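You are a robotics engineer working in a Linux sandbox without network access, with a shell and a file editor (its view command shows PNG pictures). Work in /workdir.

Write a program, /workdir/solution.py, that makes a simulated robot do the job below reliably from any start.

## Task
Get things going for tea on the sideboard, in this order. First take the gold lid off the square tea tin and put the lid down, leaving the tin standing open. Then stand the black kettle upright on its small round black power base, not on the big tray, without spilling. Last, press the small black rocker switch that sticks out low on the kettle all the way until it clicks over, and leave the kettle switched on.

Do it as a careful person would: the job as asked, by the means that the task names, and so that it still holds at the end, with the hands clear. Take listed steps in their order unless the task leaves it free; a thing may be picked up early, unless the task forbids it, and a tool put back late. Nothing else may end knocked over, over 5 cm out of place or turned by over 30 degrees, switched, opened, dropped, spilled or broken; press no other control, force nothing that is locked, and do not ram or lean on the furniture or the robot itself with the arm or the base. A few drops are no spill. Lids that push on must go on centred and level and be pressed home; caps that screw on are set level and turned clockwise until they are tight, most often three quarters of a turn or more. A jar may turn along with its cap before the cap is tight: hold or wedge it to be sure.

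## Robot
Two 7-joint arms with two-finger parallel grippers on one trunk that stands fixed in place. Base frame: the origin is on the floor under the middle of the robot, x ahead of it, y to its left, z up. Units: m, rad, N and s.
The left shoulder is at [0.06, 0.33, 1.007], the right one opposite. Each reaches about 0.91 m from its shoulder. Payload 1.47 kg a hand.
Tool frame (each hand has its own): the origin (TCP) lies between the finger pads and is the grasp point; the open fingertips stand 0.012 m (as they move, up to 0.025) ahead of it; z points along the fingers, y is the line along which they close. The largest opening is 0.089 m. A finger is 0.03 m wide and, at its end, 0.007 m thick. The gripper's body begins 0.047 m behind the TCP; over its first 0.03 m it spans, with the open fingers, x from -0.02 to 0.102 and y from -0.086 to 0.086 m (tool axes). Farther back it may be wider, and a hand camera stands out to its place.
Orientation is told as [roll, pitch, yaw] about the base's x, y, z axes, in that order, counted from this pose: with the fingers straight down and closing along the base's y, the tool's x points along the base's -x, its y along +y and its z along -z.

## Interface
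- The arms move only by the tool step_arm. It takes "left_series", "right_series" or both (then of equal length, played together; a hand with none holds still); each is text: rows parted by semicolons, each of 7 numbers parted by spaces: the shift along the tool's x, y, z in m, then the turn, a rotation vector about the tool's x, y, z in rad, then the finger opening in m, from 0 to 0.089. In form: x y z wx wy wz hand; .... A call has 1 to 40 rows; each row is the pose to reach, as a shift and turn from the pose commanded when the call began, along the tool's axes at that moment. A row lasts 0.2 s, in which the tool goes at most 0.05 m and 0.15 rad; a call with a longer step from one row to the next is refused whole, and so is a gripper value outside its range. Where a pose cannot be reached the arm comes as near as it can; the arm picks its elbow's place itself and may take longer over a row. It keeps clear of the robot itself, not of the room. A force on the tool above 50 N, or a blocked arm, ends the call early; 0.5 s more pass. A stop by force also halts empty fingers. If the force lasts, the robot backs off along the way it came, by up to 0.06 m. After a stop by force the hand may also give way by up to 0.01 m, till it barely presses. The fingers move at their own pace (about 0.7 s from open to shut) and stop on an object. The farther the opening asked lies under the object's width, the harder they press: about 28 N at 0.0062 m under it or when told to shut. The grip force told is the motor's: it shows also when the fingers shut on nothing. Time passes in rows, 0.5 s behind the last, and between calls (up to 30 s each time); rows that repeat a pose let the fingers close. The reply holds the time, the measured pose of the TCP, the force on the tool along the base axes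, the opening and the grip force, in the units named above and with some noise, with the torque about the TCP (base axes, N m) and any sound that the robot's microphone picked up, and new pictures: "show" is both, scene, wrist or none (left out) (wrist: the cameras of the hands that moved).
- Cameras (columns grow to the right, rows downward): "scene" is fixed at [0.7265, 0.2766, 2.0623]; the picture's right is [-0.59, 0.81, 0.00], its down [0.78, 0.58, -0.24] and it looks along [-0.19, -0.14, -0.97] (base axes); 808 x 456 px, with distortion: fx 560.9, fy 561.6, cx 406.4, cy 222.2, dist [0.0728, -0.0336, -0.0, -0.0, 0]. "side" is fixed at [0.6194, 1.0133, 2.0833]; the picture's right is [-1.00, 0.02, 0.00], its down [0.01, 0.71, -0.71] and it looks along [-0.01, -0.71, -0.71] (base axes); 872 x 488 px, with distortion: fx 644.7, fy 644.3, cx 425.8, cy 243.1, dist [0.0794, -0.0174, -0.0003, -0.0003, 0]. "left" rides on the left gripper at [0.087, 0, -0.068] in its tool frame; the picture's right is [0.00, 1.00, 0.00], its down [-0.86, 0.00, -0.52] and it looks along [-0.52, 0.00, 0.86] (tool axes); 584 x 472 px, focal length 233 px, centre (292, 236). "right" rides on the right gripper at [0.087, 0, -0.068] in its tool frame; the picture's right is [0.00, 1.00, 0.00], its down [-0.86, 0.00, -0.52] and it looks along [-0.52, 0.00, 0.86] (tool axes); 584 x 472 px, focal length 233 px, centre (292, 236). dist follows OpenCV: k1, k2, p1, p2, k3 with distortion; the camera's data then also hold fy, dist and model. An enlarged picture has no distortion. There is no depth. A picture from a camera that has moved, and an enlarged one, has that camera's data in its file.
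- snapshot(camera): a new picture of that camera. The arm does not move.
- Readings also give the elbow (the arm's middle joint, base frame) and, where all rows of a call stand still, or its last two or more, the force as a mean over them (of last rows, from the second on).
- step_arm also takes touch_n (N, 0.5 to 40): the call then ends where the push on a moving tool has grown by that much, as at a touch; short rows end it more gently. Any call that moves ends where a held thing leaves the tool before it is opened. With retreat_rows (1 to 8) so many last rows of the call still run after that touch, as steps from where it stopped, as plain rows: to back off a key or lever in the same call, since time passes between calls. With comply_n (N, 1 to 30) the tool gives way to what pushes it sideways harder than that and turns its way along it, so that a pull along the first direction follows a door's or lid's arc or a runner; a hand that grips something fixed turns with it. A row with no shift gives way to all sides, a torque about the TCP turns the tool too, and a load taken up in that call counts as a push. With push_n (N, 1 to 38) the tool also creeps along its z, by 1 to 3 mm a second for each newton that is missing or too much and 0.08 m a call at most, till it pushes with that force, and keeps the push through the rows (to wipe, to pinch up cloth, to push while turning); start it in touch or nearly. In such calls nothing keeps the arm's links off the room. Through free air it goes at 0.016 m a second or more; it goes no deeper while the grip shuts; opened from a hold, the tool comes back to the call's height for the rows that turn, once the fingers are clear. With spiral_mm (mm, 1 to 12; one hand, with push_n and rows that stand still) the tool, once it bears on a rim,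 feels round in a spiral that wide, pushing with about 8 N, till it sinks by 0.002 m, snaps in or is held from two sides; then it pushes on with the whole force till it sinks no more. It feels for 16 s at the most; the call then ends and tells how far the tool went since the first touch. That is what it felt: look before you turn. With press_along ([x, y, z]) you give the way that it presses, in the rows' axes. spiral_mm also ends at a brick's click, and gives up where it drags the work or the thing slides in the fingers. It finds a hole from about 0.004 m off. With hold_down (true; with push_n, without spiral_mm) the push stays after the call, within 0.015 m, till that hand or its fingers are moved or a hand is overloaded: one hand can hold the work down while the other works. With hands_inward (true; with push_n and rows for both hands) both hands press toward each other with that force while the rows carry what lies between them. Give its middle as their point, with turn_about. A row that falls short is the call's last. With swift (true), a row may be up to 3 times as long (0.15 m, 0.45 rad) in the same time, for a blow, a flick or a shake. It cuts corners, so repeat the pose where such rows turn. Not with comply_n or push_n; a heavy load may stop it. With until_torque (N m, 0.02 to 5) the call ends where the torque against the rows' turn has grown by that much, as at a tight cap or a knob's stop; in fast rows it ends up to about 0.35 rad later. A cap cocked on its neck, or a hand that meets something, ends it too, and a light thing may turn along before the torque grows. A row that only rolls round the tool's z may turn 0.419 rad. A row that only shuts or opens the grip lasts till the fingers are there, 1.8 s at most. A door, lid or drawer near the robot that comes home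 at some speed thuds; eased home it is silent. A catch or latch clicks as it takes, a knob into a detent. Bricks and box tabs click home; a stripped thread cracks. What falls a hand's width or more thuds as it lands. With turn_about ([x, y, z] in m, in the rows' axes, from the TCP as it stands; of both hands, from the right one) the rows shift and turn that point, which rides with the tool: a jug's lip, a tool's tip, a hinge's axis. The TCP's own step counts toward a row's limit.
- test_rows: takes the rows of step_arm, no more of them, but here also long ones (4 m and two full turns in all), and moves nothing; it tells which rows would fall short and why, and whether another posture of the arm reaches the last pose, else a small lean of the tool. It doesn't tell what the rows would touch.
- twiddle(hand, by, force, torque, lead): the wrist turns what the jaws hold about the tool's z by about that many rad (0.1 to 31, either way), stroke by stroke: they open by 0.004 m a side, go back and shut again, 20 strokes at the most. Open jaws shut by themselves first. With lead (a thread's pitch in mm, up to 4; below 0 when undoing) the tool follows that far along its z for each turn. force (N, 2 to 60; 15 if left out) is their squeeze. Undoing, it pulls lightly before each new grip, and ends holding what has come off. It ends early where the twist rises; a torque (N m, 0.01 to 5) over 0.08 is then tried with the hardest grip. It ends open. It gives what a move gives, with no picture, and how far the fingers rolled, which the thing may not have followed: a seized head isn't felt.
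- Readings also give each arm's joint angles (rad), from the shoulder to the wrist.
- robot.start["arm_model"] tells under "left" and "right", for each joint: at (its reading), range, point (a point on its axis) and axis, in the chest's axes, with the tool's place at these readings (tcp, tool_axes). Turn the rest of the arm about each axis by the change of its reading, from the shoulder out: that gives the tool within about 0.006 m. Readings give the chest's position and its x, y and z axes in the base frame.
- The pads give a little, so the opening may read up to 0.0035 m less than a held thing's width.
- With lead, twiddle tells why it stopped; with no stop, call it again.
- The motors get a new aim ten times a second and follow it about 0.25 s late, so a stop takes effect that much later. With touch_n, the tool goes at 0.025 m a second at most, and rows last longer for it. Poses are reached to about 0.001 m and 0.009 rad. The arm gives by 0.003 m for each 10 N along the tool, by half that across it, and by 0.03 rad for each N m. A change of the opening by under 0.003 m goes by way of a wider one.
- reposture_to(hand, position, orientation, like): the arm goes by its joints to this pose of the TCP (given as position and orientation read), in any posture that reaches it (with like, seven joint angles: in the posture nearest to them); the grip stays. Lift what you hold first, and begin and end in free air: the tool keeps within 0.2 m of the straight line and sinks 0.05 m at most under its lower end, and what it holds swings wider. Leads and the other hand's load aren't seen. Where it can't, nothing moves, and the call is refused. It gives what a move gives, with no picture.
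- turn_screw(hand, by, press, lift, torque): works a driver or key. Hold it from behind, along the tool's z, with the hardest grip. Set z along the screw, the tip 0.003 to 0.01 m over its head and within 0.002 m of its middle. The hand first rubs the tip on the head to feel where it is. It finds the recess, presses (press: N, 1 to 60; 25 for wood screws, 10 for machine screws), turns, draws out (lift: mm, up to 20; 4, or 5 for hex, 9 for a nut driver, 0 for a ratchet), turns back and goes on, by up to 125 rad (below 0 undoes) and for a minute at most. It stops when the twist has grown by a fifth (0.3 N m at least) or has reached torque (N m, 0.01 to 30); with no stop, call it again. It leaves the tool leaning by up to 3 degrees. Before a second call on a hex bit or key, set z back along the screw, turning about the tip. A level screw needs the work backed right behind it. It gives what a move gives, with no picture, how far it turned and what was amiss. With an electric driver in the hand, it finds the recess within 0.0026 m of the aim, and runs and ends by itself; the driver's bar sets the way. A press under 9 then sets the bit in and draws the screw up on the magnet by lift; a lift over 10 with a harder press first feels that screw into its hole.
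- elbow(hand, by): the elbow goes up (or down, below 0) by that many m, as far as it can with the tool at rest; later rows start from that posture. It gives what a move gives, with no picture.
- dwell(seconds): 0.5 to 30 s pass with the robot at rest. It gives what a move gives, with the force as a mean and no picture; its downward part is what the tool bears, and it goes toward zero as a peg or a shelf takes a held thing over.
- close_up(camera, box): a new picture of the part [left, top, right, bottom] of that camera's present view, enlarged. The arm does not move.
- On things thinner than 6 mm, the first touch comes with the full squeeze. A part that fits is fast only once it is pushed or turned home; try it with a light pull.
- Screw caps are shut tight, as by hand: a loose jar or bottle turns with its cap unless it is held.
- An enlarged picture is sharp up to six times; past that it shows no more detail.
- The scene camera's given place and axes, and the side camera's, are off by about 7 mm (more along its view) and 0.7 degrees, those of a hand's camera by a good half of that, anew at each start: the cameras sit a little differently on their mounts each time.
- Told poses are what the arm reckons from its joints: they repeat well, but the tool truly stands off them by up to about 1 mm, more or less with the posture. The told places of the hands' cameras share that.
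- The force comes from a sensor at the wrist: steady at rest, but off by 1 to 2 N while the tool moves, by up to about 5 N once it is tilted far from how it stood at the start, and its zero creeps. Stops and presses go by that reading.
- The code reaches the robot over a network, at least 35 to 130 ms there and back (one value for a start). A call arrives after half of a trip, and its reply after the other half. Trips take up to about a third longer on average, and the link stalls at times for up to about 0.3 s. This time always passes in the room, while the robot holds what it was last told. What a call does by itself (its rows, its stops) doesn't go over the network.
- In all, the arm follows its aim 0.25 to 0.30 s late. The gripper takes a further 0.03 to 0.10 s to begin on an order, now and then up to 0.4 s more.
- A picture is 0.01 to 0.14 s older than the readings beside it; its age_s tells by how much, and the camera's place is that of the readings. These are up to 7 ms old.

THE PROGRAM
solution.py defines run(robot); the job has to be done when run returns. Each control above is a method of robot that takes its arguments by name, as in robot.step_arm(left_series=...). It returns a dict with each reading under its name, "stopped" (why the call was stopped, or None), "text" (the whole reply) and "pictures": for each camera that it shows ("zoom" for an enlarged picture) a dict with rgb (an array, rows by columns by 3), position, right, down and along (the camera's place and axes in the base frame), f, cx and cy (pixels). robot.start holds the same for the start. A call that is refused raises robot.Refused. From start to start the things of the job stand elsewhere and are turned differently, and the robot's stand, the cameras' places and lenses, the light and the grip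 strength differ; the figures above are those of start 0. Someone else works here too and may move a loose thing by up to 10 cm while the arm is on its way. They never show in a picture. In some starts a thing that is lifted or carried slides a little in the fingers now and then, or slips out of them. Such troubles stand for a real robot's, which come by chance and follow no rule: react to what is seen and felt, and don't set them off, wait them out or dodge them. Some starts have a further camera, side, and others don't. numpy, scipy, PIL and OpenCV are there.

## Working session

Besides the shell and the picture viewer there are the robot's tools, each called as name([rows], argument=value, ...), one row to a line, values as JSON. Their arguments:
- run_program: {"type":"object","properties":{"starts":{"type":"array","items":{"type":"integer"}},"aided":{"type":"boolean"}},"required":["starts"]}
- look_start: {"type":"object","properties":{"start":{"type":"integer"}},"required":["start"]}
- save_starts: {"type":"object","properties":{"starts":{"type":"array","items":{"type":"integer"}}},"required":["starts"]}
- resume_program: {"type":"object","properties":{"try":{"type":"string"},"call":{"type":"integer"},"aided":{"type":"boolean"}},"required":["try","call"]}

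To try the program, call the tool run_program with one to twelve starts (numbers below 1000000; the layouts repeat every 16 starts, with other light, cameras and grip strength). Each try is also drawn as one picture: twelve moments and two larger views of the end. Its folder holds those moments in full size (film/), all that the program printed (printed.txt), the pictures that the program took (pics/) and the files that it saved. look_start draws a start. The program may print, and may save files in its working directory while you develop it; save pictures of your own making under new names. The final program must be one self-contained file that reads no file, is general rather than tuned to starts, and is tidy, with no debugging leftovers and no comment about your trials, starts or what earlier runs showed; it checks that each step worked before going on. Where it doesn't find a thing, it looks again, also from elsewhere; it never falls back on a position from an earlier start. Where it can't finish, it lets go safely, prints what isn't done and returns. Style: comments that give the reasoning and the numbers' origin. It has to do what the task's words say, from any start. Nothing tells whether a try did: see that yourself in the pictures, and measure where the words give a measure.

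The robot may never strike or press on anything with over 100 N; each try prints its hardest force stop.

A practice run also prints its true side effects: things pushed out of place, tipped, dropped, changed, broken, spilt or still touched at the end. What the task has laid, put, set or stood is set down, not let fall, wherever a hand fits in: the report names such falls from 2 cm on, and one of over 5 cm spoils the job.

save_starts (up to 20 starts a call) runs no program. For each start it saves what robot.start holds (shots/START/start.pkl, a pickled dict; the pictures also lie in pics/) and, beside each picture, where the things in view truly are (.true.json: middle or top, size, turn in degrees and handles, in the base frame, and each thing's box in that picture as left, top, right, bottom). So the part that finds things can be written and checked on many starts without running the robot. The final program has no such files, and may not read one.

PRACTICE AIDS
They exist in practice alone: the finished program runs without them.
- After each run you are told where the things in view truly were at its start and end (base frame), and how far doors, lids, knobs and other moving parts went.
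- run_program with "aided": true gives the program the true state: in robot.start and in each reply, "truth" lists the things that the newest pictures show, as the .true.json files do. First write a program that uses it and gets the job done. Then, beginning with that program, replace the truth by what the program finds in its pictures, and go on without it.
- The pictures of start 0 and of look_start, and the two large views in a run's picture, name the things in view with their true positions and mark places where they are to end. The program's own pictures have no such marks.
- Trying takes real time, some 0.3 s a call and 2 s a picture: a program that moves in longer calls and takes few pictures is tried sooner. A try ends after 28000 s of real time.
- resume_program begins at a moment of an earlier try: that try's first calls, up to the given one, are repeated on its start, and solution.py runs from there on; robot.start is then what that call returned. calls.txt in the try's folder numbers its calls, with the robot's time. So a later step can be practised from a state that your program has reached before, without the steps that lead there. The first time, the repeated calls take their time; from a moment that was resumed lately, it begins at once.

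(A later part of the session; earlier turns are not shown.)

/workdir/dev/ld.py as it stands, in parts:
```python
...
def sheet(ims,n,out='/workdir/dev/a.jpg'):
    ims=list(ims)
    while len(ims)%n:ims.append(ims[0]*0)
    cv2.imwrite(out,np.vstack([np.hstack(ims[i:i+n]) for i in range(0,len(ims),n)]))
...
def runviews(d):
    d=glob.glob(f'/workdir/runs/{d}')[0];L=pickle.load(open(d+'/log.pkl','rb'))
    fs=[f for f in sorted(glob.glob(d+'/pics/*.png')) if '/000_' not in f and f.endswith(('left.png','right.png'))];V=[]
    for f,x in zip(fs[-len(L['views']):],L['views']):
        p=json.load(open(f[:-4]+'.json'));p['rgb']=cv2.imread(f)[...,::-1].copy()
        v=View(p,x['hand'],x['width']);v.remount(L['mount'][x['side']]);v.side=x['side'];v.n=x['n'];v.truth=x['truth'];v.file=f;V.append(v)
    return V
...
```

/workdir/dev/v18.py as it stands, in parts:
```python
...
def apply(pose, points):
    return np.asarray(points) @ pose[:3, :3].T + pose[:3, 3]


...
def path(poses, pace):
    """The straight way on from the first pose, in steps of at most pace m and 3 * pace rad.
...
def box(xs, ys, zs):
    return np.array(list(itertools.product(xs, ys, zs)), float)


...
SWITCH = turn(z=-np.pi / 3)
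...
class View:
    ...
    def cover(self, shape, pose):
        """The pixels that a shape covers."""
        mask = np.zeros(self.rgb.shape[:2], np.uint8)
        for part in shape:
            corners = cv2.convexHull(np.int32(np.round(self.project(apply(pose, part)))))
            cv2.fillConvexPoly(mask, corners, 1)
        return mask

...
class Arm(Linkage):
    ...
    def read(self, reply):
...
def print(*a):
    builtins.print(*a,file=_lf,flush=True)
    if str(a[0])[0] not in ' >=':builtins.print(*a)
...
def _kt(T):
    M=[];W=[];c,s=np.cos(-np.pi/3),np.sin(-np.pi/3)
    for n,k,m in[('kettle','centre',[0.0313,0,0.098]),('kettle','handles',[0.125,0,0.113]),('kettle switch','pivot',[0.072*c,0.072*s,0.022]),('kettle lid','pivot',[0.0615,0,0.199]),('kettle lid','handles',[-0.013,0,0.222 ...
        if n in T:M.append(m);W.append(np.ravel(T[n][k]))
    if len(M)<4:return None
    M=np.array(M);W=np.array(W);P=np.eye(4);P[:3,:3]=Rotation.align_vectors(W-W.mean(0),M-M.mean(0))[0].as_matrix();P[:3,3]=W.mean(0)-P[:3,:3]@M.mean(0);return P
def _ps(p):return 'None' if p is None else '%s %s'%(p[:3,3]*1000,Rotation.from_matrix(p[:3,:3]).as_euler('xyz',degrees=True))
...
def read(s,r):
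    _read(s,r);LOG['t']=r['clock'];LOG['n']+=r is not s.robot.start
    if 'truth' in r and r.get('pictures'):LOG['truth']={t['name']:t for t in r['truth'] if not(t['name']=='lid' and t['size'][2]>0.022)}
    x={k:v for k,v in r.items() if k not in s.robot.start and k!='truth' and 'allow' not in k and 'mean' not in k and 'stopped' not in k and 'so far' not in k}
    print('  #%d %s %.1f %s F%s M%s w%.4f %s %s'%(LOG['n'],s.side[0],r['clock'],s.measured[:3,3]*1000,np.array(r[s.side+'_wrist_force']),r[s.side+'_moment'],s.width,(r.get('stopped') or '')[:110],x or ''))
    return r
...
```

```bash
cd /workdir; ls runs | tail -20; cat runs/024_start43/log.txt | cut -c1-260; cat dev/ld.py dev/plan.py
```

```text
017_start1
017_start15
017_start2
017_start3
017_start5
017_start8
017_start9
018_start10
018_start11
018_start16
018_start28
019_start11
020_start11
021_start11
022_start11
023_start11
024_start10
024_start11
024_start27
024_start43
  #0 l 0.0 [ 347.1  181.2 1183.4] F[0. 0. 0.] M[0.0, 0.0, 0.0] w0.0888  
  #0 r 0.0 [ 358.5 -156.7 1223.5] F[0. 0. 0.] M[0.0, 0.0, 0.0] w0.0888  
> survey 0.0
  #1 l 1.3 [ 347.   181.3 1183.4] F[-0.1 -0.1 -0.1] M[0.01, -0.02, 0.0] w0.0888  
  #2 l 5.1 [ 500.1  300.  1169.6] F[-0.3 -0.5  0.8] M[0.04, 0.09, 0.08] w0.0888  
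  #3 l 6.2 [ 500.2  299.9 1169.6] F[-0.3 -0.5  0.9] M[0.04, 0.11, 0.08] w0.0888  
  #5 l 8.7 [ 599.7   79.8 1170.4] F[-0.3 -0.6  0.2] M[0.05, -0.01, 0.01] w0.0888  
  #6 l 9.8 [ 599.7   79.8 1170.1] F[-0.2 -0.3  0.3] M[0.02, -0.01, 0.02] w0.0888  
  #8 l 12.1 [ 659.5  270.2 1199.8] F[ 0.  -0.5  0.2] M[0.07, 0.01, 0.05] w0.0888  
  #9 l 13.2 [ 659.5  269.9 1200.1] F[ 0.2 -0.7  0.1] M[0.09, 0.06, 0.06] w0.0888  
  #11 l 16.1 [ 569.9  580.3 1170. ] F[-0.4 -0.4  0.2] M[0.05, -0.02, 0.08] w0.0888  
  #12 l 17.1 [ 570.2  580.  1169.8] F[-0.3 -0.1  0.1] M[0.0, -0.02, 0.04] w0.0888  
  #14 r 20.1 [ 358.5 -156.6 1223.5] F[-0.2  0.2 -0.1] M[-0.03, -0.04, 0.0] w0.0888  
  #15 r 24.4 [ 499.7 -249.8 1170. ] F[0.2 0.  0. ] M[0.02, 0.04, 0.01] w0.0888  
  #16 r 25.5 [ 499.8 -249.8 1170.1] F[0.3 0.1 0. ] M[0.01, 0.04, -0.01] w0.0888  
  #18 r 27.8 [ 589.9  -69.5 1170.1] F[ 0.  -0.1 -0.4] M[0.0, -0.03, 0.01] w0.0888  
  #19 r 28.9 [ 590.   -70.  1170.1] F[ 0.1 -0.2  0.2] M[0.05, 0.03, 0.01] w0.0888  
  #21 r 31.0 [ 659.6 -200.3 1200.1] F[0.  0.1 0. ] M[-0.01, 0.0, 0.0] w0.0888  
  #22 r 32.0 [ 659.4 -199.9 1200.1] F[ 0.  -0.2  0. ] M[0.03, 0.01, 0.02] w0.0888  
  #24 r 34.7 [ 619.8 -400.1 1170.1] F[-0.2 -0.2 -0.2] M[0.04, -0.01, 0.01] w0.0888  
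  #25 r 35.8 [ 620.  -399.7 1169.7] F[ 0.  -0.1 -0.3] M[0.04, 0.0, 0.01] w0.0888  
= locate kettle [616.1  15.9 840. ] [-0.   0.  14.7] 0.87
= kettle [616.1  15.9 840. ] [-0.   0.  14.7] true [616.1  16.6 840. ] [-0.1  0.1 14.5] ['0.87', '0.85', '0.83', '0.77', '0.77', '0.90', '0.90', '0.89']
= locate base [ 851.1 -311.8  840. ] [0.  0.  0.1] 0.92
= locate tin [577.  199.5 840. ] [-0.  -0.   5.8] 0.79
> open_tin 35.8
> take_lid_off 35.8
> grip_tin 35.8
  #27 l 47.4 [ 503.4  217.7 1170. ] F[0.2 0.4 0.3] M[-0.06, 0.05, 0.01] w0.0888  
  #28 l 49.0 [ 577.2  198.6 1013.8] F[-0.1 -0.2  0.4] M[0.02, -0.02, 0.01] w0.0888  
  #29 l 50.1 [ 576.8  199.1 1013.3] F[-0.2 -0.2 -0.1] M[0.03, -0.02, 0.01] w0.0888  
= locate tin [578.4 200.8 840. ] [-0.  -0.   7.5] 0.82
  #31 l 51.7 [577.7 200.9 977.9] F[0.  0.1 0.3] M[-0.02, -0.02, 0.01] w0.0888  
  #32 l 53.7 [578.6 200.8 952.4] F[0.3 0.1 0.2] M[-0.02, 0.04, 0.01] w0.0888  
  #33 l 55.1 [578.3 200.7 952.9] F[-0.2 -0.1 -0.1] M[0.01, 0.0, 0.02] w0.0816  
> shift_tin 55.1
  #34 r 59.5 [ 386.3   73.7 1170. ] F[ 0.3  0.1 -0.2] M[0.03, 0.01, 0.01] w0.0888  
  #35 r 61.9 [479.6 188.3 924.1] F[-0.1 -0.1  0. ] M[0.03, 0.02, 0.03] w0.0888  
  #36 r 67.1 [566.4 199.1 904.5] F[ 0.2 -0.1 -0.4] M[0.03, -0.02, 0.03] w0.0888  
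  #37 r 68.7 [566.4 199.3 904.7] F[ 0.2  0.2 -0.2] M[0.03, 0.0, 0.03] w0.0736  
  #38 l 71.3 [578.5 200.9 990.8] F[-0.7  0.  -0.5] M[-0.01, -0.1, 0.02] w0.0816  {'heard': 'pop'}
  #39 r 72.7 [566.4 199.1 904.4] F[ 0.  -0.1 -0.1] M[0.03, 0.01, 0.02] w0.0888  
  #40 r 76.5 [ 386.9   73.2 1169.8] F[0.5 0.  0.1] M[0.03, 0.06, 0.01] w0.0888  
  #41 r 77.9 [ 386.3  -76.5 1169.7] F[ 0.   0.2 -0.2] M[0.01, 0.02, -0.03] w0.0888  
  #42 l 80.5 [688.3 228.3 889.7] F[-0.1  0.  -0.2] M[-0.02, -0.02, 0.02] w0.0816  
  #43 l 84.9 [688.2 227.5 858.5] F[0.  0.  0.2] M[0.01, 0.04, 0.01] w0.0816 stopped in row 19 (left hand): the force on the tool changed by as much as was asked; the commanded pose now l 
  #44 l 86.3 [688.2 227.5 858.5] F[ 0.2 -0.1 -0.1] M[0.01, 0.04, 0.02] w0.0888  
> put_tin_back 86.3
> check_tin 86.3
  #45 l 90.3 [ 553.   250.4 1168.6] F[ 0.  -0.2 -0.2] M[0.02, 0.01, 0.01] w0.0888  
  #46 l 92.8 [ 574.1  214.4 1169.7] F[-0.2 -0.5 -0.1] M[0.05, -0.05, 0.05] w0.0888  
  #47 l 93.8 [ 574.1  214.4 1169.6] F[-0.2 -0.4 -0.2] M[0.05, -0.04, 0.05] w0.0888  
= locate tin [579.4 200.5 840. ] [-0.  -0.   8.3] 0.79
= locate lid [686.7 227.2 840. ] [-0.  -0.   1.8] 0.89
Done: open the tea tin
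> seat_kettle 93.8
> clear_cord 93.8
  #49 r 96.4 [ 386.6  -76.5 1169.9] F[ 0.1 -0.3 -0.2] M[0.04, 0.0, 0.04] w0.0000  
  #50 r 99.2 [ 699.2 -315.  1169.9] F[ 0.1 -0.5 -0.1] M[0.07, 0.01, 0.05] w0.0000  
  #51 r 101.2 [ 816.6 -311.5  996.6] F[ 0.1 -0.4 -0.8] M[0.06, -0.04, 0.04] w0.0000  
  #52 r 102.2 [ 816.3 -311.6  997. ] F[ 0.1 -0.4 -0.4] M[0.06, -0.01, 0.04] w0.0000  
= locate base [ 849.7 -310.2  840. ] [0.  0.  3.6] 0.94
  #54 r 105.3 [ 864.7 -270.2  895.1] F[-0.3 -0.3  0.3] M[0.05, 0.0, 0.03] w0.0000  
  #55 r 112.4 [ 864.8 -394.   894.2] F[ 1.1  2.6 -0.6] M[-0.02, 0.01, 0.01] w0.0000  
  #56 r 116.2 [ 814.8 -329.9  997. ] F[ 0.   0.  -0.6] M[0.02, -0.04, 0.01] w0.0000  
  #57 r 117.3 [ 815.1 -329.9  996.9] F[-0.3  0.2 -0.5] M[-0.01, -0.06, -0.02] w0.0000  
= locate base [ 842.1 -337.7  840. ] [-0.  -0.   2.7] 0.93
  #59 r 120.3 [ 882.8 -307.7  896.6] F[-0.6  0.   0.1] M[0.01, -0.07, 0.0] w0.0000  
  #60 r 124.3 [ 882.3 -307.7  883.7] F[ 0.  -0.1  0.5] M[0.02, -0.02, 0.02] w0.0000 stopped in row 17 (right hand): the force on the tool changed by as much as was asked; the commanded pose now  
  #61 r 128.3 [ 890.1 -243.5  883.9] F[-1.4 -0.2  3.6] M[0.05, -0.03, 0.02] w0.0000  
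  #62 r 130.9 [ 889.8 -245.2 1001.6] F[-0.2 -0.3 -0.8] M[0.05, -0.08, 0.03] w0.0000  
  #63 r 132.0 [ 889.8 -245.2 1001.6] F[ 0.  -0.3 -0.4] M[0.05, -0.02, 0.02] w0.0000  
= locate base [ 842.2 -274.1  840. ] [-0.  -0.   0.4] 0.89
> turn_kettle 132.0
  #65 l 136.1 [ 449.9  450.5 1199.7] F[0.3 0.  0. ] M[-0.01, 0.05, 0.01] w0.0888  
  #66 r 138.8 [ 814.9 -251.9 1170. ] F[-0.2 -0.5 -0.4] M[0.07, -0.05, 0.05] w0.0000  
  #67 r 140.9 [ 449.1 -350.2 1199.8] F[-0.2  0.1 -0.8] M[0.0, -0.04, -0.01] w0.0000  
  #68 r 142.6 [ 449.6 -350.3 1200. ] F[ 0.2 -0.2 -0.7] M[0.05, 0.0, 0.01] w0.0504  
  #69 r 145.3 [ 677.7   15.3 1169.8] F[-0.1  0.1 -0.5] M[0.04, -0.01, -0.01] w0.0504  
  #70 r 147.1 [ 712.2   35.4 1112. ] F[ 0.1 -0.1 -0.5] M[0.05, 0.01, 0.01] w0.0504  
  #71 r 148.2 [ 712.2   35.4 1111.5] F[-0.1 -0.1 -0.4] M[0.06, -0.01, 0.0] w0.0504  
= locate kettle [615.7  16.  840. ] [-0.   0.  14.3] 0.90
  #73 r 151.2 [ 697.1   13.7 1067.8] F[-0.1  0.2 -0.4] M[0.01, -0.01, -0.02] w0.0504  
  #74 r 154.3 [ 712.3   35.6 1030.6] F[ 0.   0.1 -0.6] M[0.04, -0.01, -0.01] w0.0504  
  #75 r 155.9 [ 712.3   35.6 1030.8] F[0.  0.9 0.4] M[-0.2, 0.02, -0.32] w0.0268  
  #76 r 164.7 [ 650.   -77.2 1031.3] F[ 3.  -1.4  2.4] M[-0.19, -0.25, 0.37] w0.0256  
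  #77 r 169.9 [ 570.7  -72.6 1031.1] F[-1.8 -3.7  4.5] M[-0.19, 0.12, 0.4] w0.0260  
  #78 r 172.2 [ 570.6  -72.7 1031.1] F[-0.1 -0.2 -0.4] M[0.01, 0.0, 0.0] w0.0504  
  #79 r 174.6 [ 570.7  -70.6 1110.7] F[ 0.   0.1 -0.2] M[-0.01, 0.01, -0.01] w0.0504  
  #80 r 175.7 [ 570.7  -70.3 1110.5] F[ 0.2 -0.1 -0.2] M[0.01, 0.03, -0.02] w0.0504  
  #82 r 177.4 [ 570.6  -70.6 1160.7] F[-0.2 -0.1 -0.3] M[0.0, -0.03, 0.01] w0.0504  {'right hand out of reach, approached as far as the arm can': 'row 5 (row 5: the arm is stretched; short by 0.008 m and 0.0 rad)'}
  #83 r 180.9 [ 450.6 -349.4 1200.1] F[-0.2 -0.1  0. ] M[0.03, -0.03, 0.0] w0.0504  
= locate kettle [599.3  20.5 840. ] [   0.    -0.  -102.9] 0.91
> lift_kettle 180.9
  #84 l 184.6 [ 599.5  320.8 1169.4] F[ 0.  -0.4 -0.4] M[-0.03, 0.02, 0.0] w0.0888  
  #85 r 185.8 [ 450.4 -349.6 1200. ] F[-0.1  0.1 -0.3] M[0.0, -0.01, -0.01] w0.0504  
  #86 r 187.9 [ 553.   -82.1 1170.3] F[-0.4 -0.1 -0.1] M[0.04, -0.03, -0.03] w0.0504  
  #87 r 188.9 [ 578.5  -68.9 1114.4] F[-0.1  0.1  0.3] M[-0.02, 0.02, 0.0] w0.0504  
  #88 r 190.0 [ 579.   -68.8 1114.1] F[-0.2  0.2 -0.6] M[0.03, -0.01, -0.02] w0.0504  
= locate kettle [599.6  19.3 840. ] [   0.     0.  -103.1] 0.92
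  #90 r 192.0 [ 578.9  -70.2 1058.9] F[-0.4  0.3 -0.3] M[-0.01, -0.02, -0.03] w0.0504  
  #91 r 195.8 [579.3 -70.2 995.3] F[-0.4  0.1 -0.3] M[0.02, -0.03, -0.03] w0.0504  
  #92 r 199.7 [579.  -70.5 984.4] F[-0.7 -0.1 -0.1] M[0.03, -0.03, -0.03] w0.0504 stopped in row 16 (right hand): the force on the tool changed by as much as was asked; the commanded pose now  
  #93 r 200.4 [579.4 -70.1 985.3] F[-0.1  0.4 -0.5] M[-0.01, 0.0, -0.02] w0.0504  
  #94 r 202.1 [579.  -68.6 985.7] F[ 0.6  2.9 -0.5] M[0.31, -0.05, -0.09] w0.0132  
  #95 r 204.3 [ 579.4  -71.8 1012.7] F[ 0.  -0.4 -7.2] M[-0.02, 0.04, 0.01] w0.0176  
  #96 r 205.3 [ 578.8  -70.6 1011.3] F[-0.5  0.7 -7.7] M[0.15, 0.04, 0.04] w0.0136  
  #98 l 206.5 [ 599.9  320.1 1170. ] F[-0.3 -0.3  0.3] M[0.05, 0.0, 0.05] w0.0888  
= kettle [591.1  -3.  851.5] [  -1.1   -8.1 -101.4] true [591.7  -4.4 851.3] [  -0.6   -8.6 -102.5] ['0.87', '0.85']
Trying to stand the kettle on its base: the kettle's weight is not on the hand
> let_go 206.5
  #100 r 208.2 [ 579.4  -71.  1010.8] F[-0.7  1.3 -9.3] M[0.2, -0.03, 0.02] w0.0136 stopped in row 4 (right hand): the force on the tool changed by as much as was asked; the commanded pose now l 
  #101 r 210.2 [ 580.   -72.7 1012.6] F[-2.6 -3.8 -2.3] M[-0.07, -0.03, 0.1] w0.0508  
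  #102 r 212.6 [ 536.9  -90.8 1169.5] F[-0.5  0.3 -0.5] M[0.0, -0.04, -0.05] w0.0504  
  #103 r 214.7 [ 450.2 -350.3 1199.6] F[ 0.4  0.2 -0.4] M[-0.01, 0.06, -0.01] w0.0504  
  #104 l 215.9 [ 599.7  320.  1170.1] F[-0.2  0.   0.4] M[0.04, 0.0, 0.01] w0.0888  
  #105 l 218.3 [ 450.1  449.9 1199.5] F[ 0.6 -0.5 -0.1] M[0.05, 0.08, 0.03] w0.0888  
> survey 218.3
  #106 l 219.5 [ 450.4  449.7 1199.5] F[ 0.2 -0.2  0. ] M[0.01, 0.03, 0.02] w0.0888  
  #107 l 221.6 [ 470.  340. 1170.] F[-0.5 -0.7  0.8] M[0.03, 0.08, 0.07] w0.0888  
  #108 l 222.6 [ 470.1  340.  1169.9] F[-0.6 -0.7  0.5] M[0.04, 0.05, 0.11] w0.0888  
  #110 l 225.1 [ 570.8  119.4 1170.3] F[ 0.  -0.3  0.3] M[0.01, 0.03, 0.03] w0.0888  
  #111 l 226.2 [ 570.7  119.8 1170.2] F[-0.1 -0.4  0.4] M[0.03, 0.01, 0.03] w0.0888  
  #113 l 228.6 [ 630.2  309.9 1200.2] F[-0.2 -0.2 -0.2] M[0.02, -0.03, 0.02] w0.0888  
  #114 l 229.7 [ 630.2  309.8 1200.2] F[-0.2 -0.4 -0.1] M[0.04, -0.03, 0.04] w0.0888  
  #116 l 232.6 [ 540.3  619.8 1170. ] F[ 0.2 -0.5  0.1] M[0.05, 0.04, 0.02] w0.0888  
  #117 l 233.6 [ 540.3  619.7 1169.7] F[ 0.3 -0.5  0.4] M[0.07, 0.07, 0.02] w0.0888  
  #119 r 235.3 [ 450.5 -349.9 1199.6] F[ 0.   0.4 -0.3] M[-0.04, 0.0, -0.02] w0.0888  
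  #120 r 237.2 [ 469.9 -209.8 1170. ] F[ 0.   0.2 -0.3] M[0.02, -0.01, -0.02] w0.0888  
  #121 r 238.3 [ 470.  -209.9 1169.7] F[ 0.  -0.1  0. ] M[0.03, 0.03, 0.01] w0.0888  
  #123 r 241.4 [ 560.7  -30.2 1169.8] F[-0.1 -0.1 -0.1] M[0.03, -0.01, 0.01] w0.0888  
  #124 r 242.5 [ 560.6  -30.2 1169.8] F[-0.3 -0.3  0. ] M[0.07, -0.02, 0.03] w0.0888  
  #126 r 245.3 [ 629.9 -160.  1200.1] F[ 0.1  0.  -0.7] M[0.01, -0.02, 0.0] w0.0888  
  #127 r 246.4 [ 629.9 -160.1 1200. ] F[ 0.2  0.1 -0.5] M[0.0, 0.0, -0.01] w0.0888  
  #129 r 249.2 [ 589.9 -359.6 1170.2] F[ 0.1  0.4 -0.2] M[-0.01, 0.03, -0.02] w0.0888  
  #130 r 250.2 [ 590.  -359.5 1170.2] F[ 0.   0.3 -0.3] M[0.0, 0.0, -0.02] w0.0888  
= kettle [592.5   7.9 840.8] [   0.    -0.1 -107.1] true [592.2   8.4 840.1] [  -0.     0.1 -106.9] ['0.91', '0.84', '0.89', '0.72', '0.87', '0.91', '0.84', '0.80']
= locate base [ 843.  -274.3  840. ] [0.  0.  2.8] 0.95
= locate tin [578.  200.2 840. ] [-0.  -0.   8.7] 0.80
= locate lid [686.5 227.  840. ] [-0.  -0.   1.3] 0.87
> seat_kettle 250.2
> lift_kettle 250.2
  #132 l 261.9 [ 592.8  306.6 1170.4] F[ 0.  -0.6  0.6] M[0.1, 0.02, 0.01] w0.0888  
  #133 r 263.5 [ 590.1 -359.6 1170. ] F[-0.1 -0.1 -0.3] M[0.05, -0.01, -0.01] w0.0500  
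  #134 r 265.4 [ 540.7  -94.3 1169.4] F[-0.3  0.3 -0.5] M[0.0, -0.03, -0.03] w0.0500  
  #135 r 267.2 [ 565.2  -79.9 1115.2] F[-0.4  0.4 -0.5] M[-0.01, -0.04, -0.04] w0.0500  
  #136 r 268.3 [ 565.3  -79.7 1115.1] F[-0.2  0.3 -0.3] M[-0.01, -0.02, -0.03] w0.0500  
= locate kettle [593.    7.1 840.8] [   0.    -0.1 -107.2] 0.93
  #138 r 270.5 [ 566.   -80.7 1060.3] F[-0.2  0.  -0.4] M[0.03, -0.02, -0.02] w0.0500  
  #139 r 274.3 [565.9 -80.8 996.4] F[-0.3  0.2 -0.5] M[0.01, -0.03, -0.02] w0.0500  
  #140 r 278.4 [566.  -80.8 983.9] F[-1.   0.2  0.3] M[-0.04, -0.05, -0.05] w0.0500 stopped in row 17 (right hand): the force on the tool changed by as much as was asked; the commanded pose now  
  #141 r 279.2 [566.1 -81.  985.1] F[-0.2  0.3  0. ] M[-0.03, -0.02, -0.03] w0.0500  
  #142 r 280.8 [566.  -79.3 985.4] F[ 0.7  3.  -0.2] M[0.38, -0.11, -0.01] w0.0136  
  #143 r 283.2 [ 564.7  -82.4 1007.2] F[ -0.2   0.4 -14. ] M[-0.97, 0.25, -0.04] w0.0132  
  #144 r 284.3 [ 564.2  -81.7 1006.8] F[ -0.5   0.1 -13.8] M[-1.02, 0.28, -0.03] w0.0132  
  #146 l 285.5 [ 592.7  308.1 1169.4] F[-0.1  0.1  0.2] M[0.01, -0.01, 0.03] w0.0888  
= kettle [592.   7. 863.] [  -0.1    1.5 -107.1] true [591.5   7.5 862.3] [  -0.2    1.5 -107.1] ['0.95', '0.78']
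> carry_kettle 285.5
  #148 r 290.0 [ 617.2 -147.4 1013.6] F[ -0.2   0.4 -14.3] M[-0.8, 0.45, -0.01] w0.0136  
  #149 r 291.1 [ 617.4 -147.4 1013.9] F[ -0.2   0.3 -14.3] M[-0.81, 0.4, -0.03] w0.0136  
  #151 l 292.3 [ 592.8  308.1 1169.4] F[-0.2  0.   0.3] M[0.04, 0.0, 0.04] w0.0888  
= kettle [653.5 -79.9 859.6] [  -0.6   -5.1 -118.2] true [652.8 -81.5 858.2] [  -0.5   -5.6 -118.8] ['0.92', '0.82']
  #153 r 295.7 [ 668.6 -212.3 1030.6] F[ -0.8   1.2 -14.5] M[-0.74, 0.62, -0.02] w0.0136  
  #154 r 296.8 [ 669.7 -214.5 1030.8] F[ -0.3   0.1 -14. ] M[-0.71, 0.62, -0.03] w0.0136  
  #156 l 297.9 [ 592.8  308.1 1169.4] F[0.  0.3 0.4] M[0.01, 0.02, 0.0] w0.0888  
= kettle [ 728.9 -147.4  883.1] [  -0.1   -0.3 -131.2] true [ 726.5 -148.   882.1] [  -0.6   -1.  -131.3] ['0.94', '0.80']
  #158 r 299.7 [ 688.3 -236.1 1030.9] F[ -0.4  -0.1 -13.9] M[-0.71, 0.68, -0.04] w0.0136  
  #159 r 300.8 [ 688.2 -235.9 1030.4] F[ -0.2   0.2 -14.2] M[-0.73, 0.66, -0.04] w0.0136  
  #161 l 301.9 [ 592.8  308.1 1169.4] F[-0.2  0.2  0.3] M[0.01, 0.0, 0.02] w0.0888  
= kettle [ 750.  -171.4  882.9] [  -0.7   -0.4 -134.4] true [ 748.1 -172.4  881.8] [  -0.9   -0.9 -134.6] ['0.93', '0.82']
  #163 r 304.3 [ 706.7 -257.  1030.4] F[ -0.2   0.1 -14.3] M[-0.64, 0.71, -0.02] w0.0136  
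  #164 r 305.4 [ 706.7 -256.9 1030.4] F[ -0.2   0.2 -14.4] M[-0.65, 0.7, -0.04] w0.0136  
  #166 l 306.6 [ 592.8  308.1 1169.4] F[-0.4  0.   0.2] M[0.01, -0.01, 0.06] w0.0888  
= kettle [ 773.3 -198.9  882.1] [  -0.2   -0.5 -138.3] true [ 770.9 -198.9  881.3] [  -0.6   -1.2 -138.5] ['0.92', '0.80']
  #168 r 308.9 [ 725.5 -277.1 1031.3] F[ -0.3   0.4 -14. ] M[-0.68, 0.76, -0.05] w0.0136  
  #169 r 310.0 [ 725.6 -277.3 1031.4] F[ -0.2   0.4 -14. ] M[-0.63, 0.77, -0.04] w0.0136  
  #171 l 311.2 [ 592.8  308.  1169.4] F[-0.5  0.2  0.6] M[0.07, -0.01, 0.07] w0.0888  
= kettle [ 796.2 -222.9  883.4] [  -0.4   -0.2 -142.2] true [ 794.  -222.9  882.7] [  -0.7   -0.9 -142.6] ['0.95', '0.76']
  #173 r 312.8 [ 744.4 -297.  1031.6] F[ -0.5   1.5 -14.2] M[-0.41, 0.75, 0.01] w0.0136  
  #174 r 313.9 [ 744.8 -297.3 1031.8] F[ -0.4   1.2 -14.2] M[-0.36, 0.77, 0.03] w0.0136  
  #176 l 315.1 [ 592.8  308.1 1169.4] F[0.1 0.  0.5] M[0.05, 0.02, -0.02] w0.0888  
= kettle [ 816.1 -248.7  883.7] [  -0.8   -1.2 -146.7] true [ 816.  -248.4  883. ] [  -1.    -1.3 -146.7] ['0.93', '0.76']
  #178 r 317.4 [ 765.3 -319.3 1029.8] F[  0.8   0.6 -13.7] M[-0.43, 0.88, 0.03] w0.0136  
  #179 r 318.5 [ 764.8 -318.9 1030. ] F[  0.2   0.9 -13.3] M[-0.45, 0.78, 0.0] w0.0136  
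  #181 l 319.7 [ 592.8  308.  1169.4] F[ 0.  -0.4  0.4] M[0.08, 0.0, 0.0] w0.0888  
= kettle [ 841.6 -275.4  882.9] [   0.1   -0.4 -149.9] true [ 841.  -274.1  882.1] [  -0.4   -0.5 -150. ] ['0.95', '0.79']
  #183 l 322.2 [ 620.8   25.3 1169.4] F[-0.4 -0.8  0.4] M[0.08, 0.03, 0.12] w0.0888  
  #184 r 323.3 [ 764.8 -318.9 1029.9] F[  0.1   0.7 -13.1] M[-0.44, 0.79, 0.01] w0.0136  
  #186 l 324.4 [ 620.9   25.2 1169.6] F[-0.1 -0.5  0.2] M[0.04, 0.03, 0.06] w0.0888  
= kettle [ 841.3 -275.1  882.7] [  -0.    -0.4 -150. ] true [ 841.2 -273.8  882. ] [  -0.4   -0.3 -149.9] ['0.94', '0.80']
= locate base [ 837.1 -281.2  840. ] [ 0.  -0.  10.2] 0.86
  #188 r 326.3 [ 759.7 -326.  1020.3] F[  1.6   1.4 -12.6] M[-0.46, 0.52, 0.02] w0.0136  
  #189 r 327.3 [ 759.6 -325.8 1020.3] F[  1.7   1.1 -12.8] M[-0.39, 0.58, 0.06] w0.0136  
  #191 l 328.5 [ 621.    25.2 1169.6] F[-0.1 -0.5  0.3] M[0.05, 0.03, 0.06] w0.0888  
= kettle [ 836.4 -281.3  873.8] [  -0.1   -0.3 -150.1] true [ 837.2 -281.1  872.9] [   0.    -0.1 -149.9] ['0.93', '0.75']
= locate base [ 837.2 -281.5  840. ] [ 0.  -0.   8.5] 0.80
  #193 r 329.8 [ 759.7 -326.4 1020. ] F[  1.1   1.4 -12.8] M[-0.42, 0.56, 0.01] w0.0136  
  #194 r 335.6 [ 759.4 -326.4 1003. ] F[ 0.1  1.7 -6.3] M[-0.39, 0.57, 0.03] w0.0136 stopped in row 26 (right hand): the force on the tool changed by as much as was asked; the commanded pose now  
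  #195 r 338.6 [ 758.5 -326.8 1001. ] F[-0.1  0.1  2.1] M[0.0, 0.01, -0.04] w0.0504  
  #196 r 340.8 [ 758.9 -326.5 1088.1] F[ 0.   0.2 -0.5] M[0.02, -0.02, -0.02] w0.0504  
  #197 r 342.8 [ 755.4 -326.4 1165.9] F[-0.1  0.2 -0.9] M[0.03, -0.06, -0.03] w0.0504  
  #198 r 344.8 [ 617.9 -295.6 1170. ] F[-0.2  0.4 -0.6] M[0.0, -0.06, -0.05] w0.0504  
  #199 r 345.9 [ 617.9 -295.8 1170. ] F[ 0.   0.1 -0.5] M[0.03, -0.03, -0.01] w0.0504  
  #201 l 347.0 [ 620.6   25.4 1169.8] F[-0.2 -0.5  0.4] M[0.06, 0.01, 0.06] w0.0888  
= kettle [ 837.1 -278.6  858.4] [   0.2    0.6 -149.6] true [ 837.4 -280.   856.1] [   0.1    0.1 -149.7] ['0.89', '0.84']
Done: stand the kettle on its base
> switch_on 347.0
  #203 l 351.9 [ 450.7  449.2 1199.7] F[ 0.  -0.2  0.2] M[0.02, 0.0, 0.02] w0.0888  
  #204 r 353.5 [ 617.7 -295.6 1170.2] F[-0.3  0.  -0.4] M[0.03, -0.04, -0.01] w0.0000  
  #205 r 355.8 [ 581.4 -211.8 1170.2] F[-0.2 -0.2 -0.2] M[0.03, -0.03, 0.02] w0.0000  
  #206 r 357.6 [ 678.6 -189.5  995.7] F[ 0.1 -0.1  0.1] M[0.04, 0.02, 0.0] w0.0000  
  #207 r 359.6 [ 729.1 -218.   939.9] F[-0.3  0.  -0.5] M[0.0, -0.06, 0.01] w0.0000  
  #208 r 361.4 [ 728.1 -217.9  917.6] F[-0.1 -0.2 -0.5] M[0.02, -0.04, 0.02] w0.0000  
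  #209 r 367.2 [ 728.8 -218.   897.2] F[-0.4  0.1  0.4] M[-0.01, -0.07, 0.02] w0.0000 stopped in row 26 (right hand): the force on the tool changed by as much as was asked; the commanded pose now  {'heard': 'click'}
  #210 r 370.0 [ 677.9 -189.2  994.4] F[-0.4  0.  -0.7] M[-0.01, -0.1, 0.02] w0.0000  
  #211 r 371.1 [ 678.3 -189.4  994.7] F[-0.3  0.3 -0.4] M[-0.03, -0.05, -0.02] w0.0000  
  #213 r 374.2 [ 564.1 -174.3 1169.2] F[-0.3  0.  -0.7] M[-0.01, -0.08, 0.0] w0.0000  
  #214 r 376.6 [ 449.7 -350.5 1200.4] F[-0.3  0.2  0. ] M[-0.01, -0.02, -0.02] w0.0000  
Done: switch the kettle on
END 376.6 214 cpu 32.788915621
import sys,pickle,glob,time,os
for _f in('p1','p2','p2b','p3','p4'):
    if os.path.exists(f'/workdir/dev/{_f}.py'):exec(open(f'/workdir/dev/{_f}.py').read())
np.set_printoptions(precision=2,suppress=True,linewidth=200)
CAL=pickle.load(open('/workdir/dev/cal2.pkl','rb'))
STARTS=['0','1','4','7','9','11','12','14']
def tposes(tr):
    T={t['name']:t for t in tr if not(t['name']=='lid' and t['size'][2]>0.022)};o={}
    if 'kettle' in T:
        k=T['kettle'];o['kettle']=standing(*k['centre'][:2],TOP,np.radians(k['yaw']))@shift(-0.0313)
    if 'tea tin' in T:o['tin']=standing(*T['tea tin']['centre'][:2],TOP,np.radians(T['tea tin']['yaw']))
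    if 'kettle base' in T:o['base']=standing(*T['kettle base']['centre'][:2],TOP,np.radians(T['kettle base'].get('yaw',0)))
    return o
def data(s,cal=True):
    D=pickle.load(open(f'/workdir/runs/011_start{s}/data.pkl','rb'));V=[];T={}
    for x in D:
        H=shift(*x['p']);H[:3,:3]=x['R'];v=View(x['pic'],H,x['w']);v.side=x['side'];v.name=x['name']
        if cal:c=CAL[s,x['side']];v.remount(shift(*c[:3])@turn(*c[3:]))
        v.T=tposes(x['truth']);V.append(v)
        for k,p in v.T.items():
            if k in T and apart(T[k],p)>0.002:print('moved',s,k,len(V),T[k][:2,3],p[:2,3])
            T[k]=p
    return V,T
def draw(v,items,k=2):
    im=cv2.resize((255*(v.rgb[...,::-1]/255)**0.6).astype(np.uint8),None,fx=k,fy=k,interpolation=cv2.INTER_CUBIC)
    for c in cv2.findContours(cv2.resize(v.sight,None,fx=k,fy=k),cv2.RETR_LIST,cv2.CHAIN_APPROX_NONE)[0]:cv2.polylines(im,[c],True,(255,128,0))
    for shape,pose in items:
        P,N=v.outline(shape,pose)
        if not len(P):continue
        u=v.project(apply(pose,P));o,s=v.edges(u,N,3)
        for a,b,c in zip(u,o,s):cv2.circle(im,tuple(np.int32((a+.5)*k)),1,(0,255,0) if abs(b)<1.2 and c>0.1 else (0,0,255),-1)
    return im
def sheet(ims,n,out='/workdir/dev/a.jpg'):
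    ims=list(ims)
    while len(ims)%n:ims.append(ims[0]*0)
    cv2.imwrite(out,np.vstack([np.hstack(ims[i:i+n]) for i in range(0,len(ims),n)]))
import json
def layout(i):
    st=pickle.load(open(f'/workdir/shots/{i}/start.pkl','rb'));tr=[]
    for f in glob.glob(f'/workdir/shots/{i}/pics/*.true.json'):tr+=json.load(open(f))['things']
    return st,tposes(tr),{t['name']:t for t in tr}
def runviews(d):
    d=glob.glob(f'/workdir/runs/{d}')[0];L=pickle.load(open(d+'/log.pkl','rb'))
    fs=[f for f in sorted(glob.glob(d+'/pics/*.png')) if '/000_' not in f and f.endswith(('left.png','right.png'))];V=[]
    for f,x in zip(fs[-len(L['views']):],L['views']):
        p=json.load(open(f[:-4]+'.json'));p['rgb']=cv2.imread(f)[...,::-1].copy()
        v=View(p,x['hand'],x['width']);v.remount(L['mount'][x['side']]);v.side=x['side'];v.n=x['n'];v.truth=x['truth'];v.file=f;V.append(v)
    return V
exec(open('/workdir/dev/dbg.py').read().split('def _kt')[1].join(['def _kt','']).split('_read=')[0])
from types import SimpleNamespace as NS
def jobfrom(d,first=0):
    V=runviews(d)[first:first+8];st,_,_=layout(int(d.split('start')[1])%16);J=Job(NS(start=st))
    J.locate(J.kettle,V);W=[v.without(J.kettle) for v in V];J.locate(J.tin,W);J.locate(J.base,W);J.board=Sideboard(V,J.things());return J,V
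def hmap(J,V,extra=()):
    im=np.zeros(GRID.shape[:2]+(3,),np.uint8)
    for v in(V[6],V[2]):
        px=v.project(np.dstack([GRID,np.full(GRID.shape[:2],TOP)]));m=pick(v.sight,px)>0;im[m]=pick(v.rgb,px)[...,::-1][m]
    C=J.obstacles().data;C=C[np.argsort(C[:,2])]
    for p in C:
        i,j=np.int32((p[:2]-GRID[0,0])/CELL)
        if 0<=i<im.shape[0] and 0<=j<im.shape[1]:im[i:i+2,j:j+2]=cv2.applyColorMap(np.uint8([[min(255,(p[2]-TOP)/0.17*255)]]),cv2.COLORMAP_JET)[0,0]
    for S,P in extra:cv2.polylines(im,[cv2.convexHull(np.int32((apply(P,S[0])[:,:2]-GRID[0,0])[:,::-1]/CELL).copy())],True,(255,255,255))
    return im[::-1,::-1].copy()
exec(open('/workdir/dev/ld.py').read())
from types import SimpleNamespace as NS
B0=jobfrom('016_start12')[0].board
def fake(i):
    st,T,tr=layout(i);J=Job(NS(start=st));B=copy.copy(B0)
    d=[0.05*(i==0),0.05*(i in(1,2,5,14)),0];B.clutter=B0.clutter+d;B.front+=d[0];B.back+=d[0];B.end+=d[1];J.board=B
    for n in T:getattr(J,n).pose=T[n]
    return J
deg=lambda a:round(float(np.degrees(a)))
def plan(J,i):
    t0=time.time()
    try:
        w,(g,g2),lw=J.plan_opening();print(i,'work',(w-J.tin.pose)[:2,3],'head',deg(yaw_of(w)),'spin',deg(wrapped(yaw_of(w)-yaw_of(J.tin.pose),np.pi/2)),'regrip',not np.allclose(g2,tin_grip(w)),'%.1fs'%(time.time()-t0),end=' ')
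        l=lw[-1]@np.linalg.inv(LID_GRIP);J.lid.pose=l;print('lid',l[:2,3],deg(yaw_of(l)-yaw_of(w)),'%.2f'%apart(l,J.kettle.pose),end=' ')
        for k in range(4):
            way=J.plan_carry()
            if way:print('carry',deg(yaw_of(way[0]))%360,deg(yaw_of(way[-1]))%360,'%.3f'%gap(J.obstacles(J.kettle,J.base),J.kettle.cloud,way[1:]),end=' ');break
            arm,p,a=J.plan_turn();print('turn',arm.side,[k for k,q in enumerate(PINCHES) if q is p],deg(a),end=' ');J.kettle.pose=J.kettle.pose@turn(z=a*0.9)
    except Setback as e:print('SETBACK',e,end=' ')
    print('%.1fs'%(time.time()-t0),flush=True)
if __name__=='__main__':
    for i in range(16):plan(fake(i),i)
```

```bash
cd /workdir/dev; cat > t_lamp.py <<'E'
exec(open('/workdir/dev/ld.py').read())
ims=[]
for d in ['024_start43','024_start10','017_start1','017_start9']:
    V=runviews(d);v=V[-1];ims.append(v.rgb[...,::-1].copy())
    K=_kt(v.truth)
    r,g,b=cv2.split(np.float32(v.rgb));m=(b>1.5*r+20)&(b>90)
    print(d,m.sum(),np.argwhere(m).mean(0) if m.any() else None,v.rgb[m].mean(0) if m.any() else None,_ps(K), list(v.truth))
sheet(ims,2)
E
timeout 200 python3 t_lamp.py
```

```text
024_start43 0 None None [ 837.36 -280.    856.09] [   0.1     0.08 -149.74] ['tea tin', 'kettle', 'kettle base', 'kettle switch', 'kettle lid', 'wooden stirrer', 'kettle base cord', 'stirrer pot']
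024_start10 212 [ 25.58 448.52] [105.5  128.01 183.02] [ 843.7  -350.78  855.97] [  -0.16    0.   -149.74] ['tea tin', 'kettle', 'kettle base', 'kettle switch', 'kettle lid', 'wooden stirrer', 'stirrer pot', 'kettle base cord']
017_start1 9 [ 35.67 550.33] [114.   141.89 193.44] [ 753.84 -307.05  856.06] [   0.06    0.05 -152.45] ['tea tin', 'kettle', 'kettle base', 'kettle switch', 'kettle lid', 'wooden stirrer', 'kettle base cord', 'stirrer pot', 'kettle base plug']
017_start9 399 [ 26.75 449.49] [ 87.13 111.96 161.18] [ 792.73 -290.7   855.97] [  -0.04   -0.03 -149.54] ['tea tin', 'kettle', 'kettle base', 'kettle switch', 'kettle lid', 'wooden stirrer', 'stirrer pot', 'kettle base cord']
```

View /workdir/dev/a.jpg

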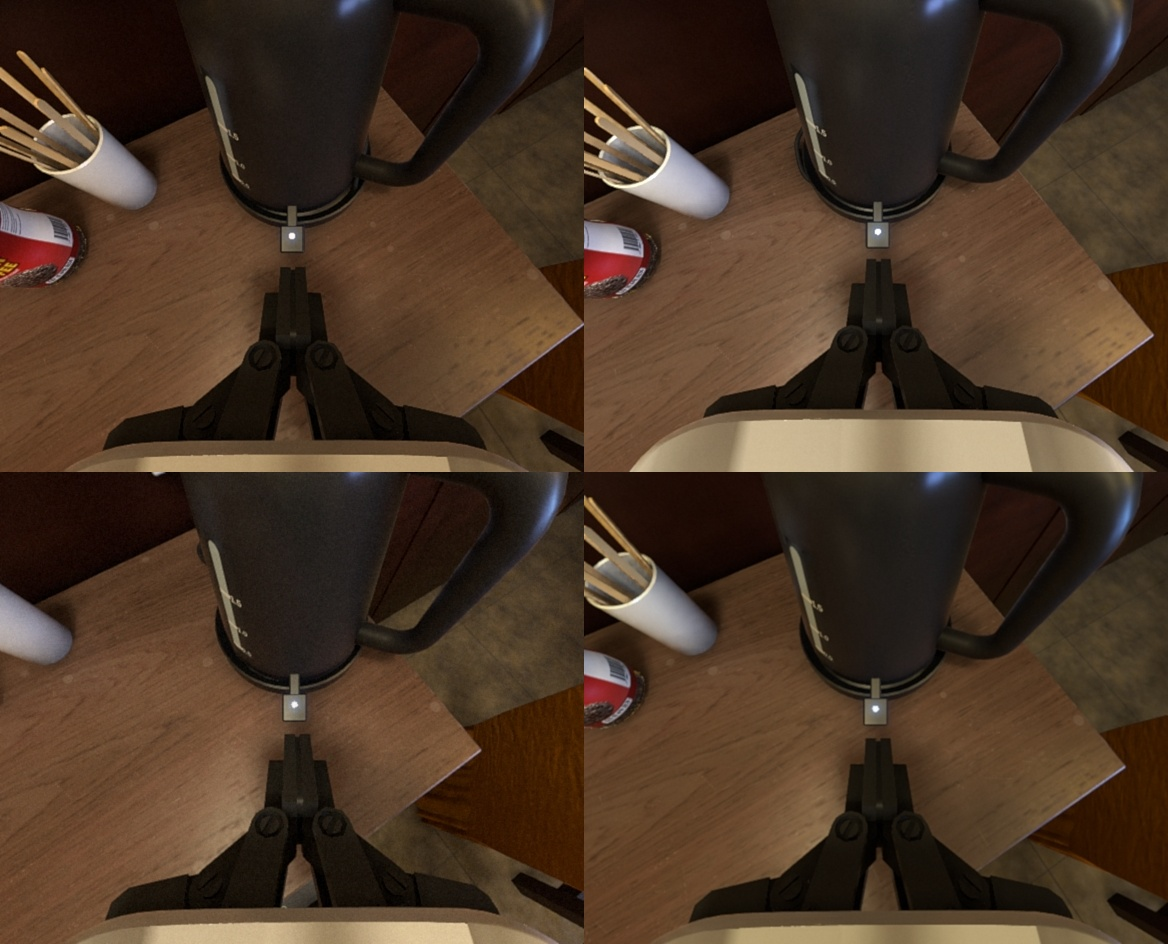

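```bash
cd /workdir/dev; cat > t_lamp.py <<'E'
exec(open('/workdir/dev/ld.py').read())
PAD=[apply(SWITCH, box([0.098, 0.125], [-0.012, 0.012], [0.012, 0.025]))]
ims=[]
for d in sorted(glob.glob('/workdir/runs/01[6-8]*')+glob.glob('/workdir/runs/024*')):
    d=os.path.basename(d)
    if 'Done: switch' not in open(f'/workdir/runs/{d}/printed.txt').read():continue
    V=runviews(d)
    o=[]
    for v in (V[-1],V[-3]):
        K=_kt(v.truth)
        if K is None:continue
        m=v.cover(PAD,K)>0;p=v.rgb[m]
        if not len(p):continue
        top=p[np.argsort(-p[:,2].astype(int))[:8]].mean(0);o+=[top,(p[:,2]>200).sum(),np.median(p,axis=0)]
        c=np.int32(np.argwhere(m).mean(0));ims.append(cv2.resize(cv2.getRectSubPix(v.rgb[...,::-1].copy(),(40,40),(float(c[1]),float(c[0]))),None,fx=3,fy=3))
    print(d,*o)
sheet(ims,8)
E
timeout 400 python3 t_lamp.py
```

```text
016_start14 [254.5  254.88 255.  ] 30 [125. 121. 104.] [110.5   94.    76.75] 0 [62. 54. 39.]
016_start4 [252.88 248.88 249.88] 32 [119. 110.  97.] [126.25 109.25  91.12] 0 [62. 52. 38.]
016_start7 [254.75 254.75 255.  ] 28 [118. 111.  98.] [111.12  98.    81.25] 0 [54. 46. 33.]
017_start0 [254.88 254.75 255.  ] 29 [123.  118.5 105. ] [109.5   93.12  75.25] 0 [60.  51.  37.5]
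017_start1 [248.   244.62 243.38] 31 [118. 114. 102.] [109.5   91.88  73.38] 0 [67. 58. 45.]
017_start15 [255. 255. 255.] 30 [110. 110. 103.] [128.38 116.   102.62] 0 [56. 50. 40.]
017_start2 [249.75 248.12 255.  ] 29 [111.5 105.   94.5] [87.12 68.75 53.62] 0 [47. 39. 29.]
017_start3 [254.75 254.88 255.  ] 29 [121. 116. 101.] [136.38 118.25  97.25] 0 [62. 52. 39.]
017_start5 [246.5  248.38 249.88] 29 [116. 108.  87.] [94.25 77.   55.5 ] 0 [60. 51. 33.]
017_start8 [251.38 254.62 255.  ] 30 [105. 106. 101.] [86.75 73.   60.88] 0 [52. 47. 39.]
017_start9 [246.5  252.25 255.  ] 31 [105. 100.  85.] [92.38 70.38 49.75] 0 [51.5 44.  31. ]
018_start10 [254.75 255.   255.  ] 28 [112.  112.  104.5] [106.    88.5   71.88] 0 [58. 52. 43.]
018_start11 [255.   254.88 255.  ] 29 [116. 107.  96.] [130.5  116.38  98.88] 0 [55. 46. 34.]
018_start16 [255. 255. 255.] 35 [128. 120.  98.] [90.38 72.25 51.12] 0 [57. 47. 32.]
018_start28 [254.5  254.62 255.  ] 34 [123. 117. 101.] [101.38  75.62  54.75] 0 [57. 49. 36.]
024_start10 [253.75 254.38 255.  ] 29 [111. 109. 101.] [104.12  89.38  74.25] 0 [58. 52. 42.]
024_start11 [254.5  251.62 252.88] 29 [109.  101.5  89. ] [112.12  93.    74.62] 0 [59. 49. 36.]
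024_start27 [249.62 254.25 255.  ] 30 [110. 109.  97.] [93.62 80.75 63.75] 0 [60. 55. 42.]
024_start43 [255.   246.62 244.12] 32 [100.  93.  80.] [107.75  82.25  62.25] 0 [62. 52. 39.]
```

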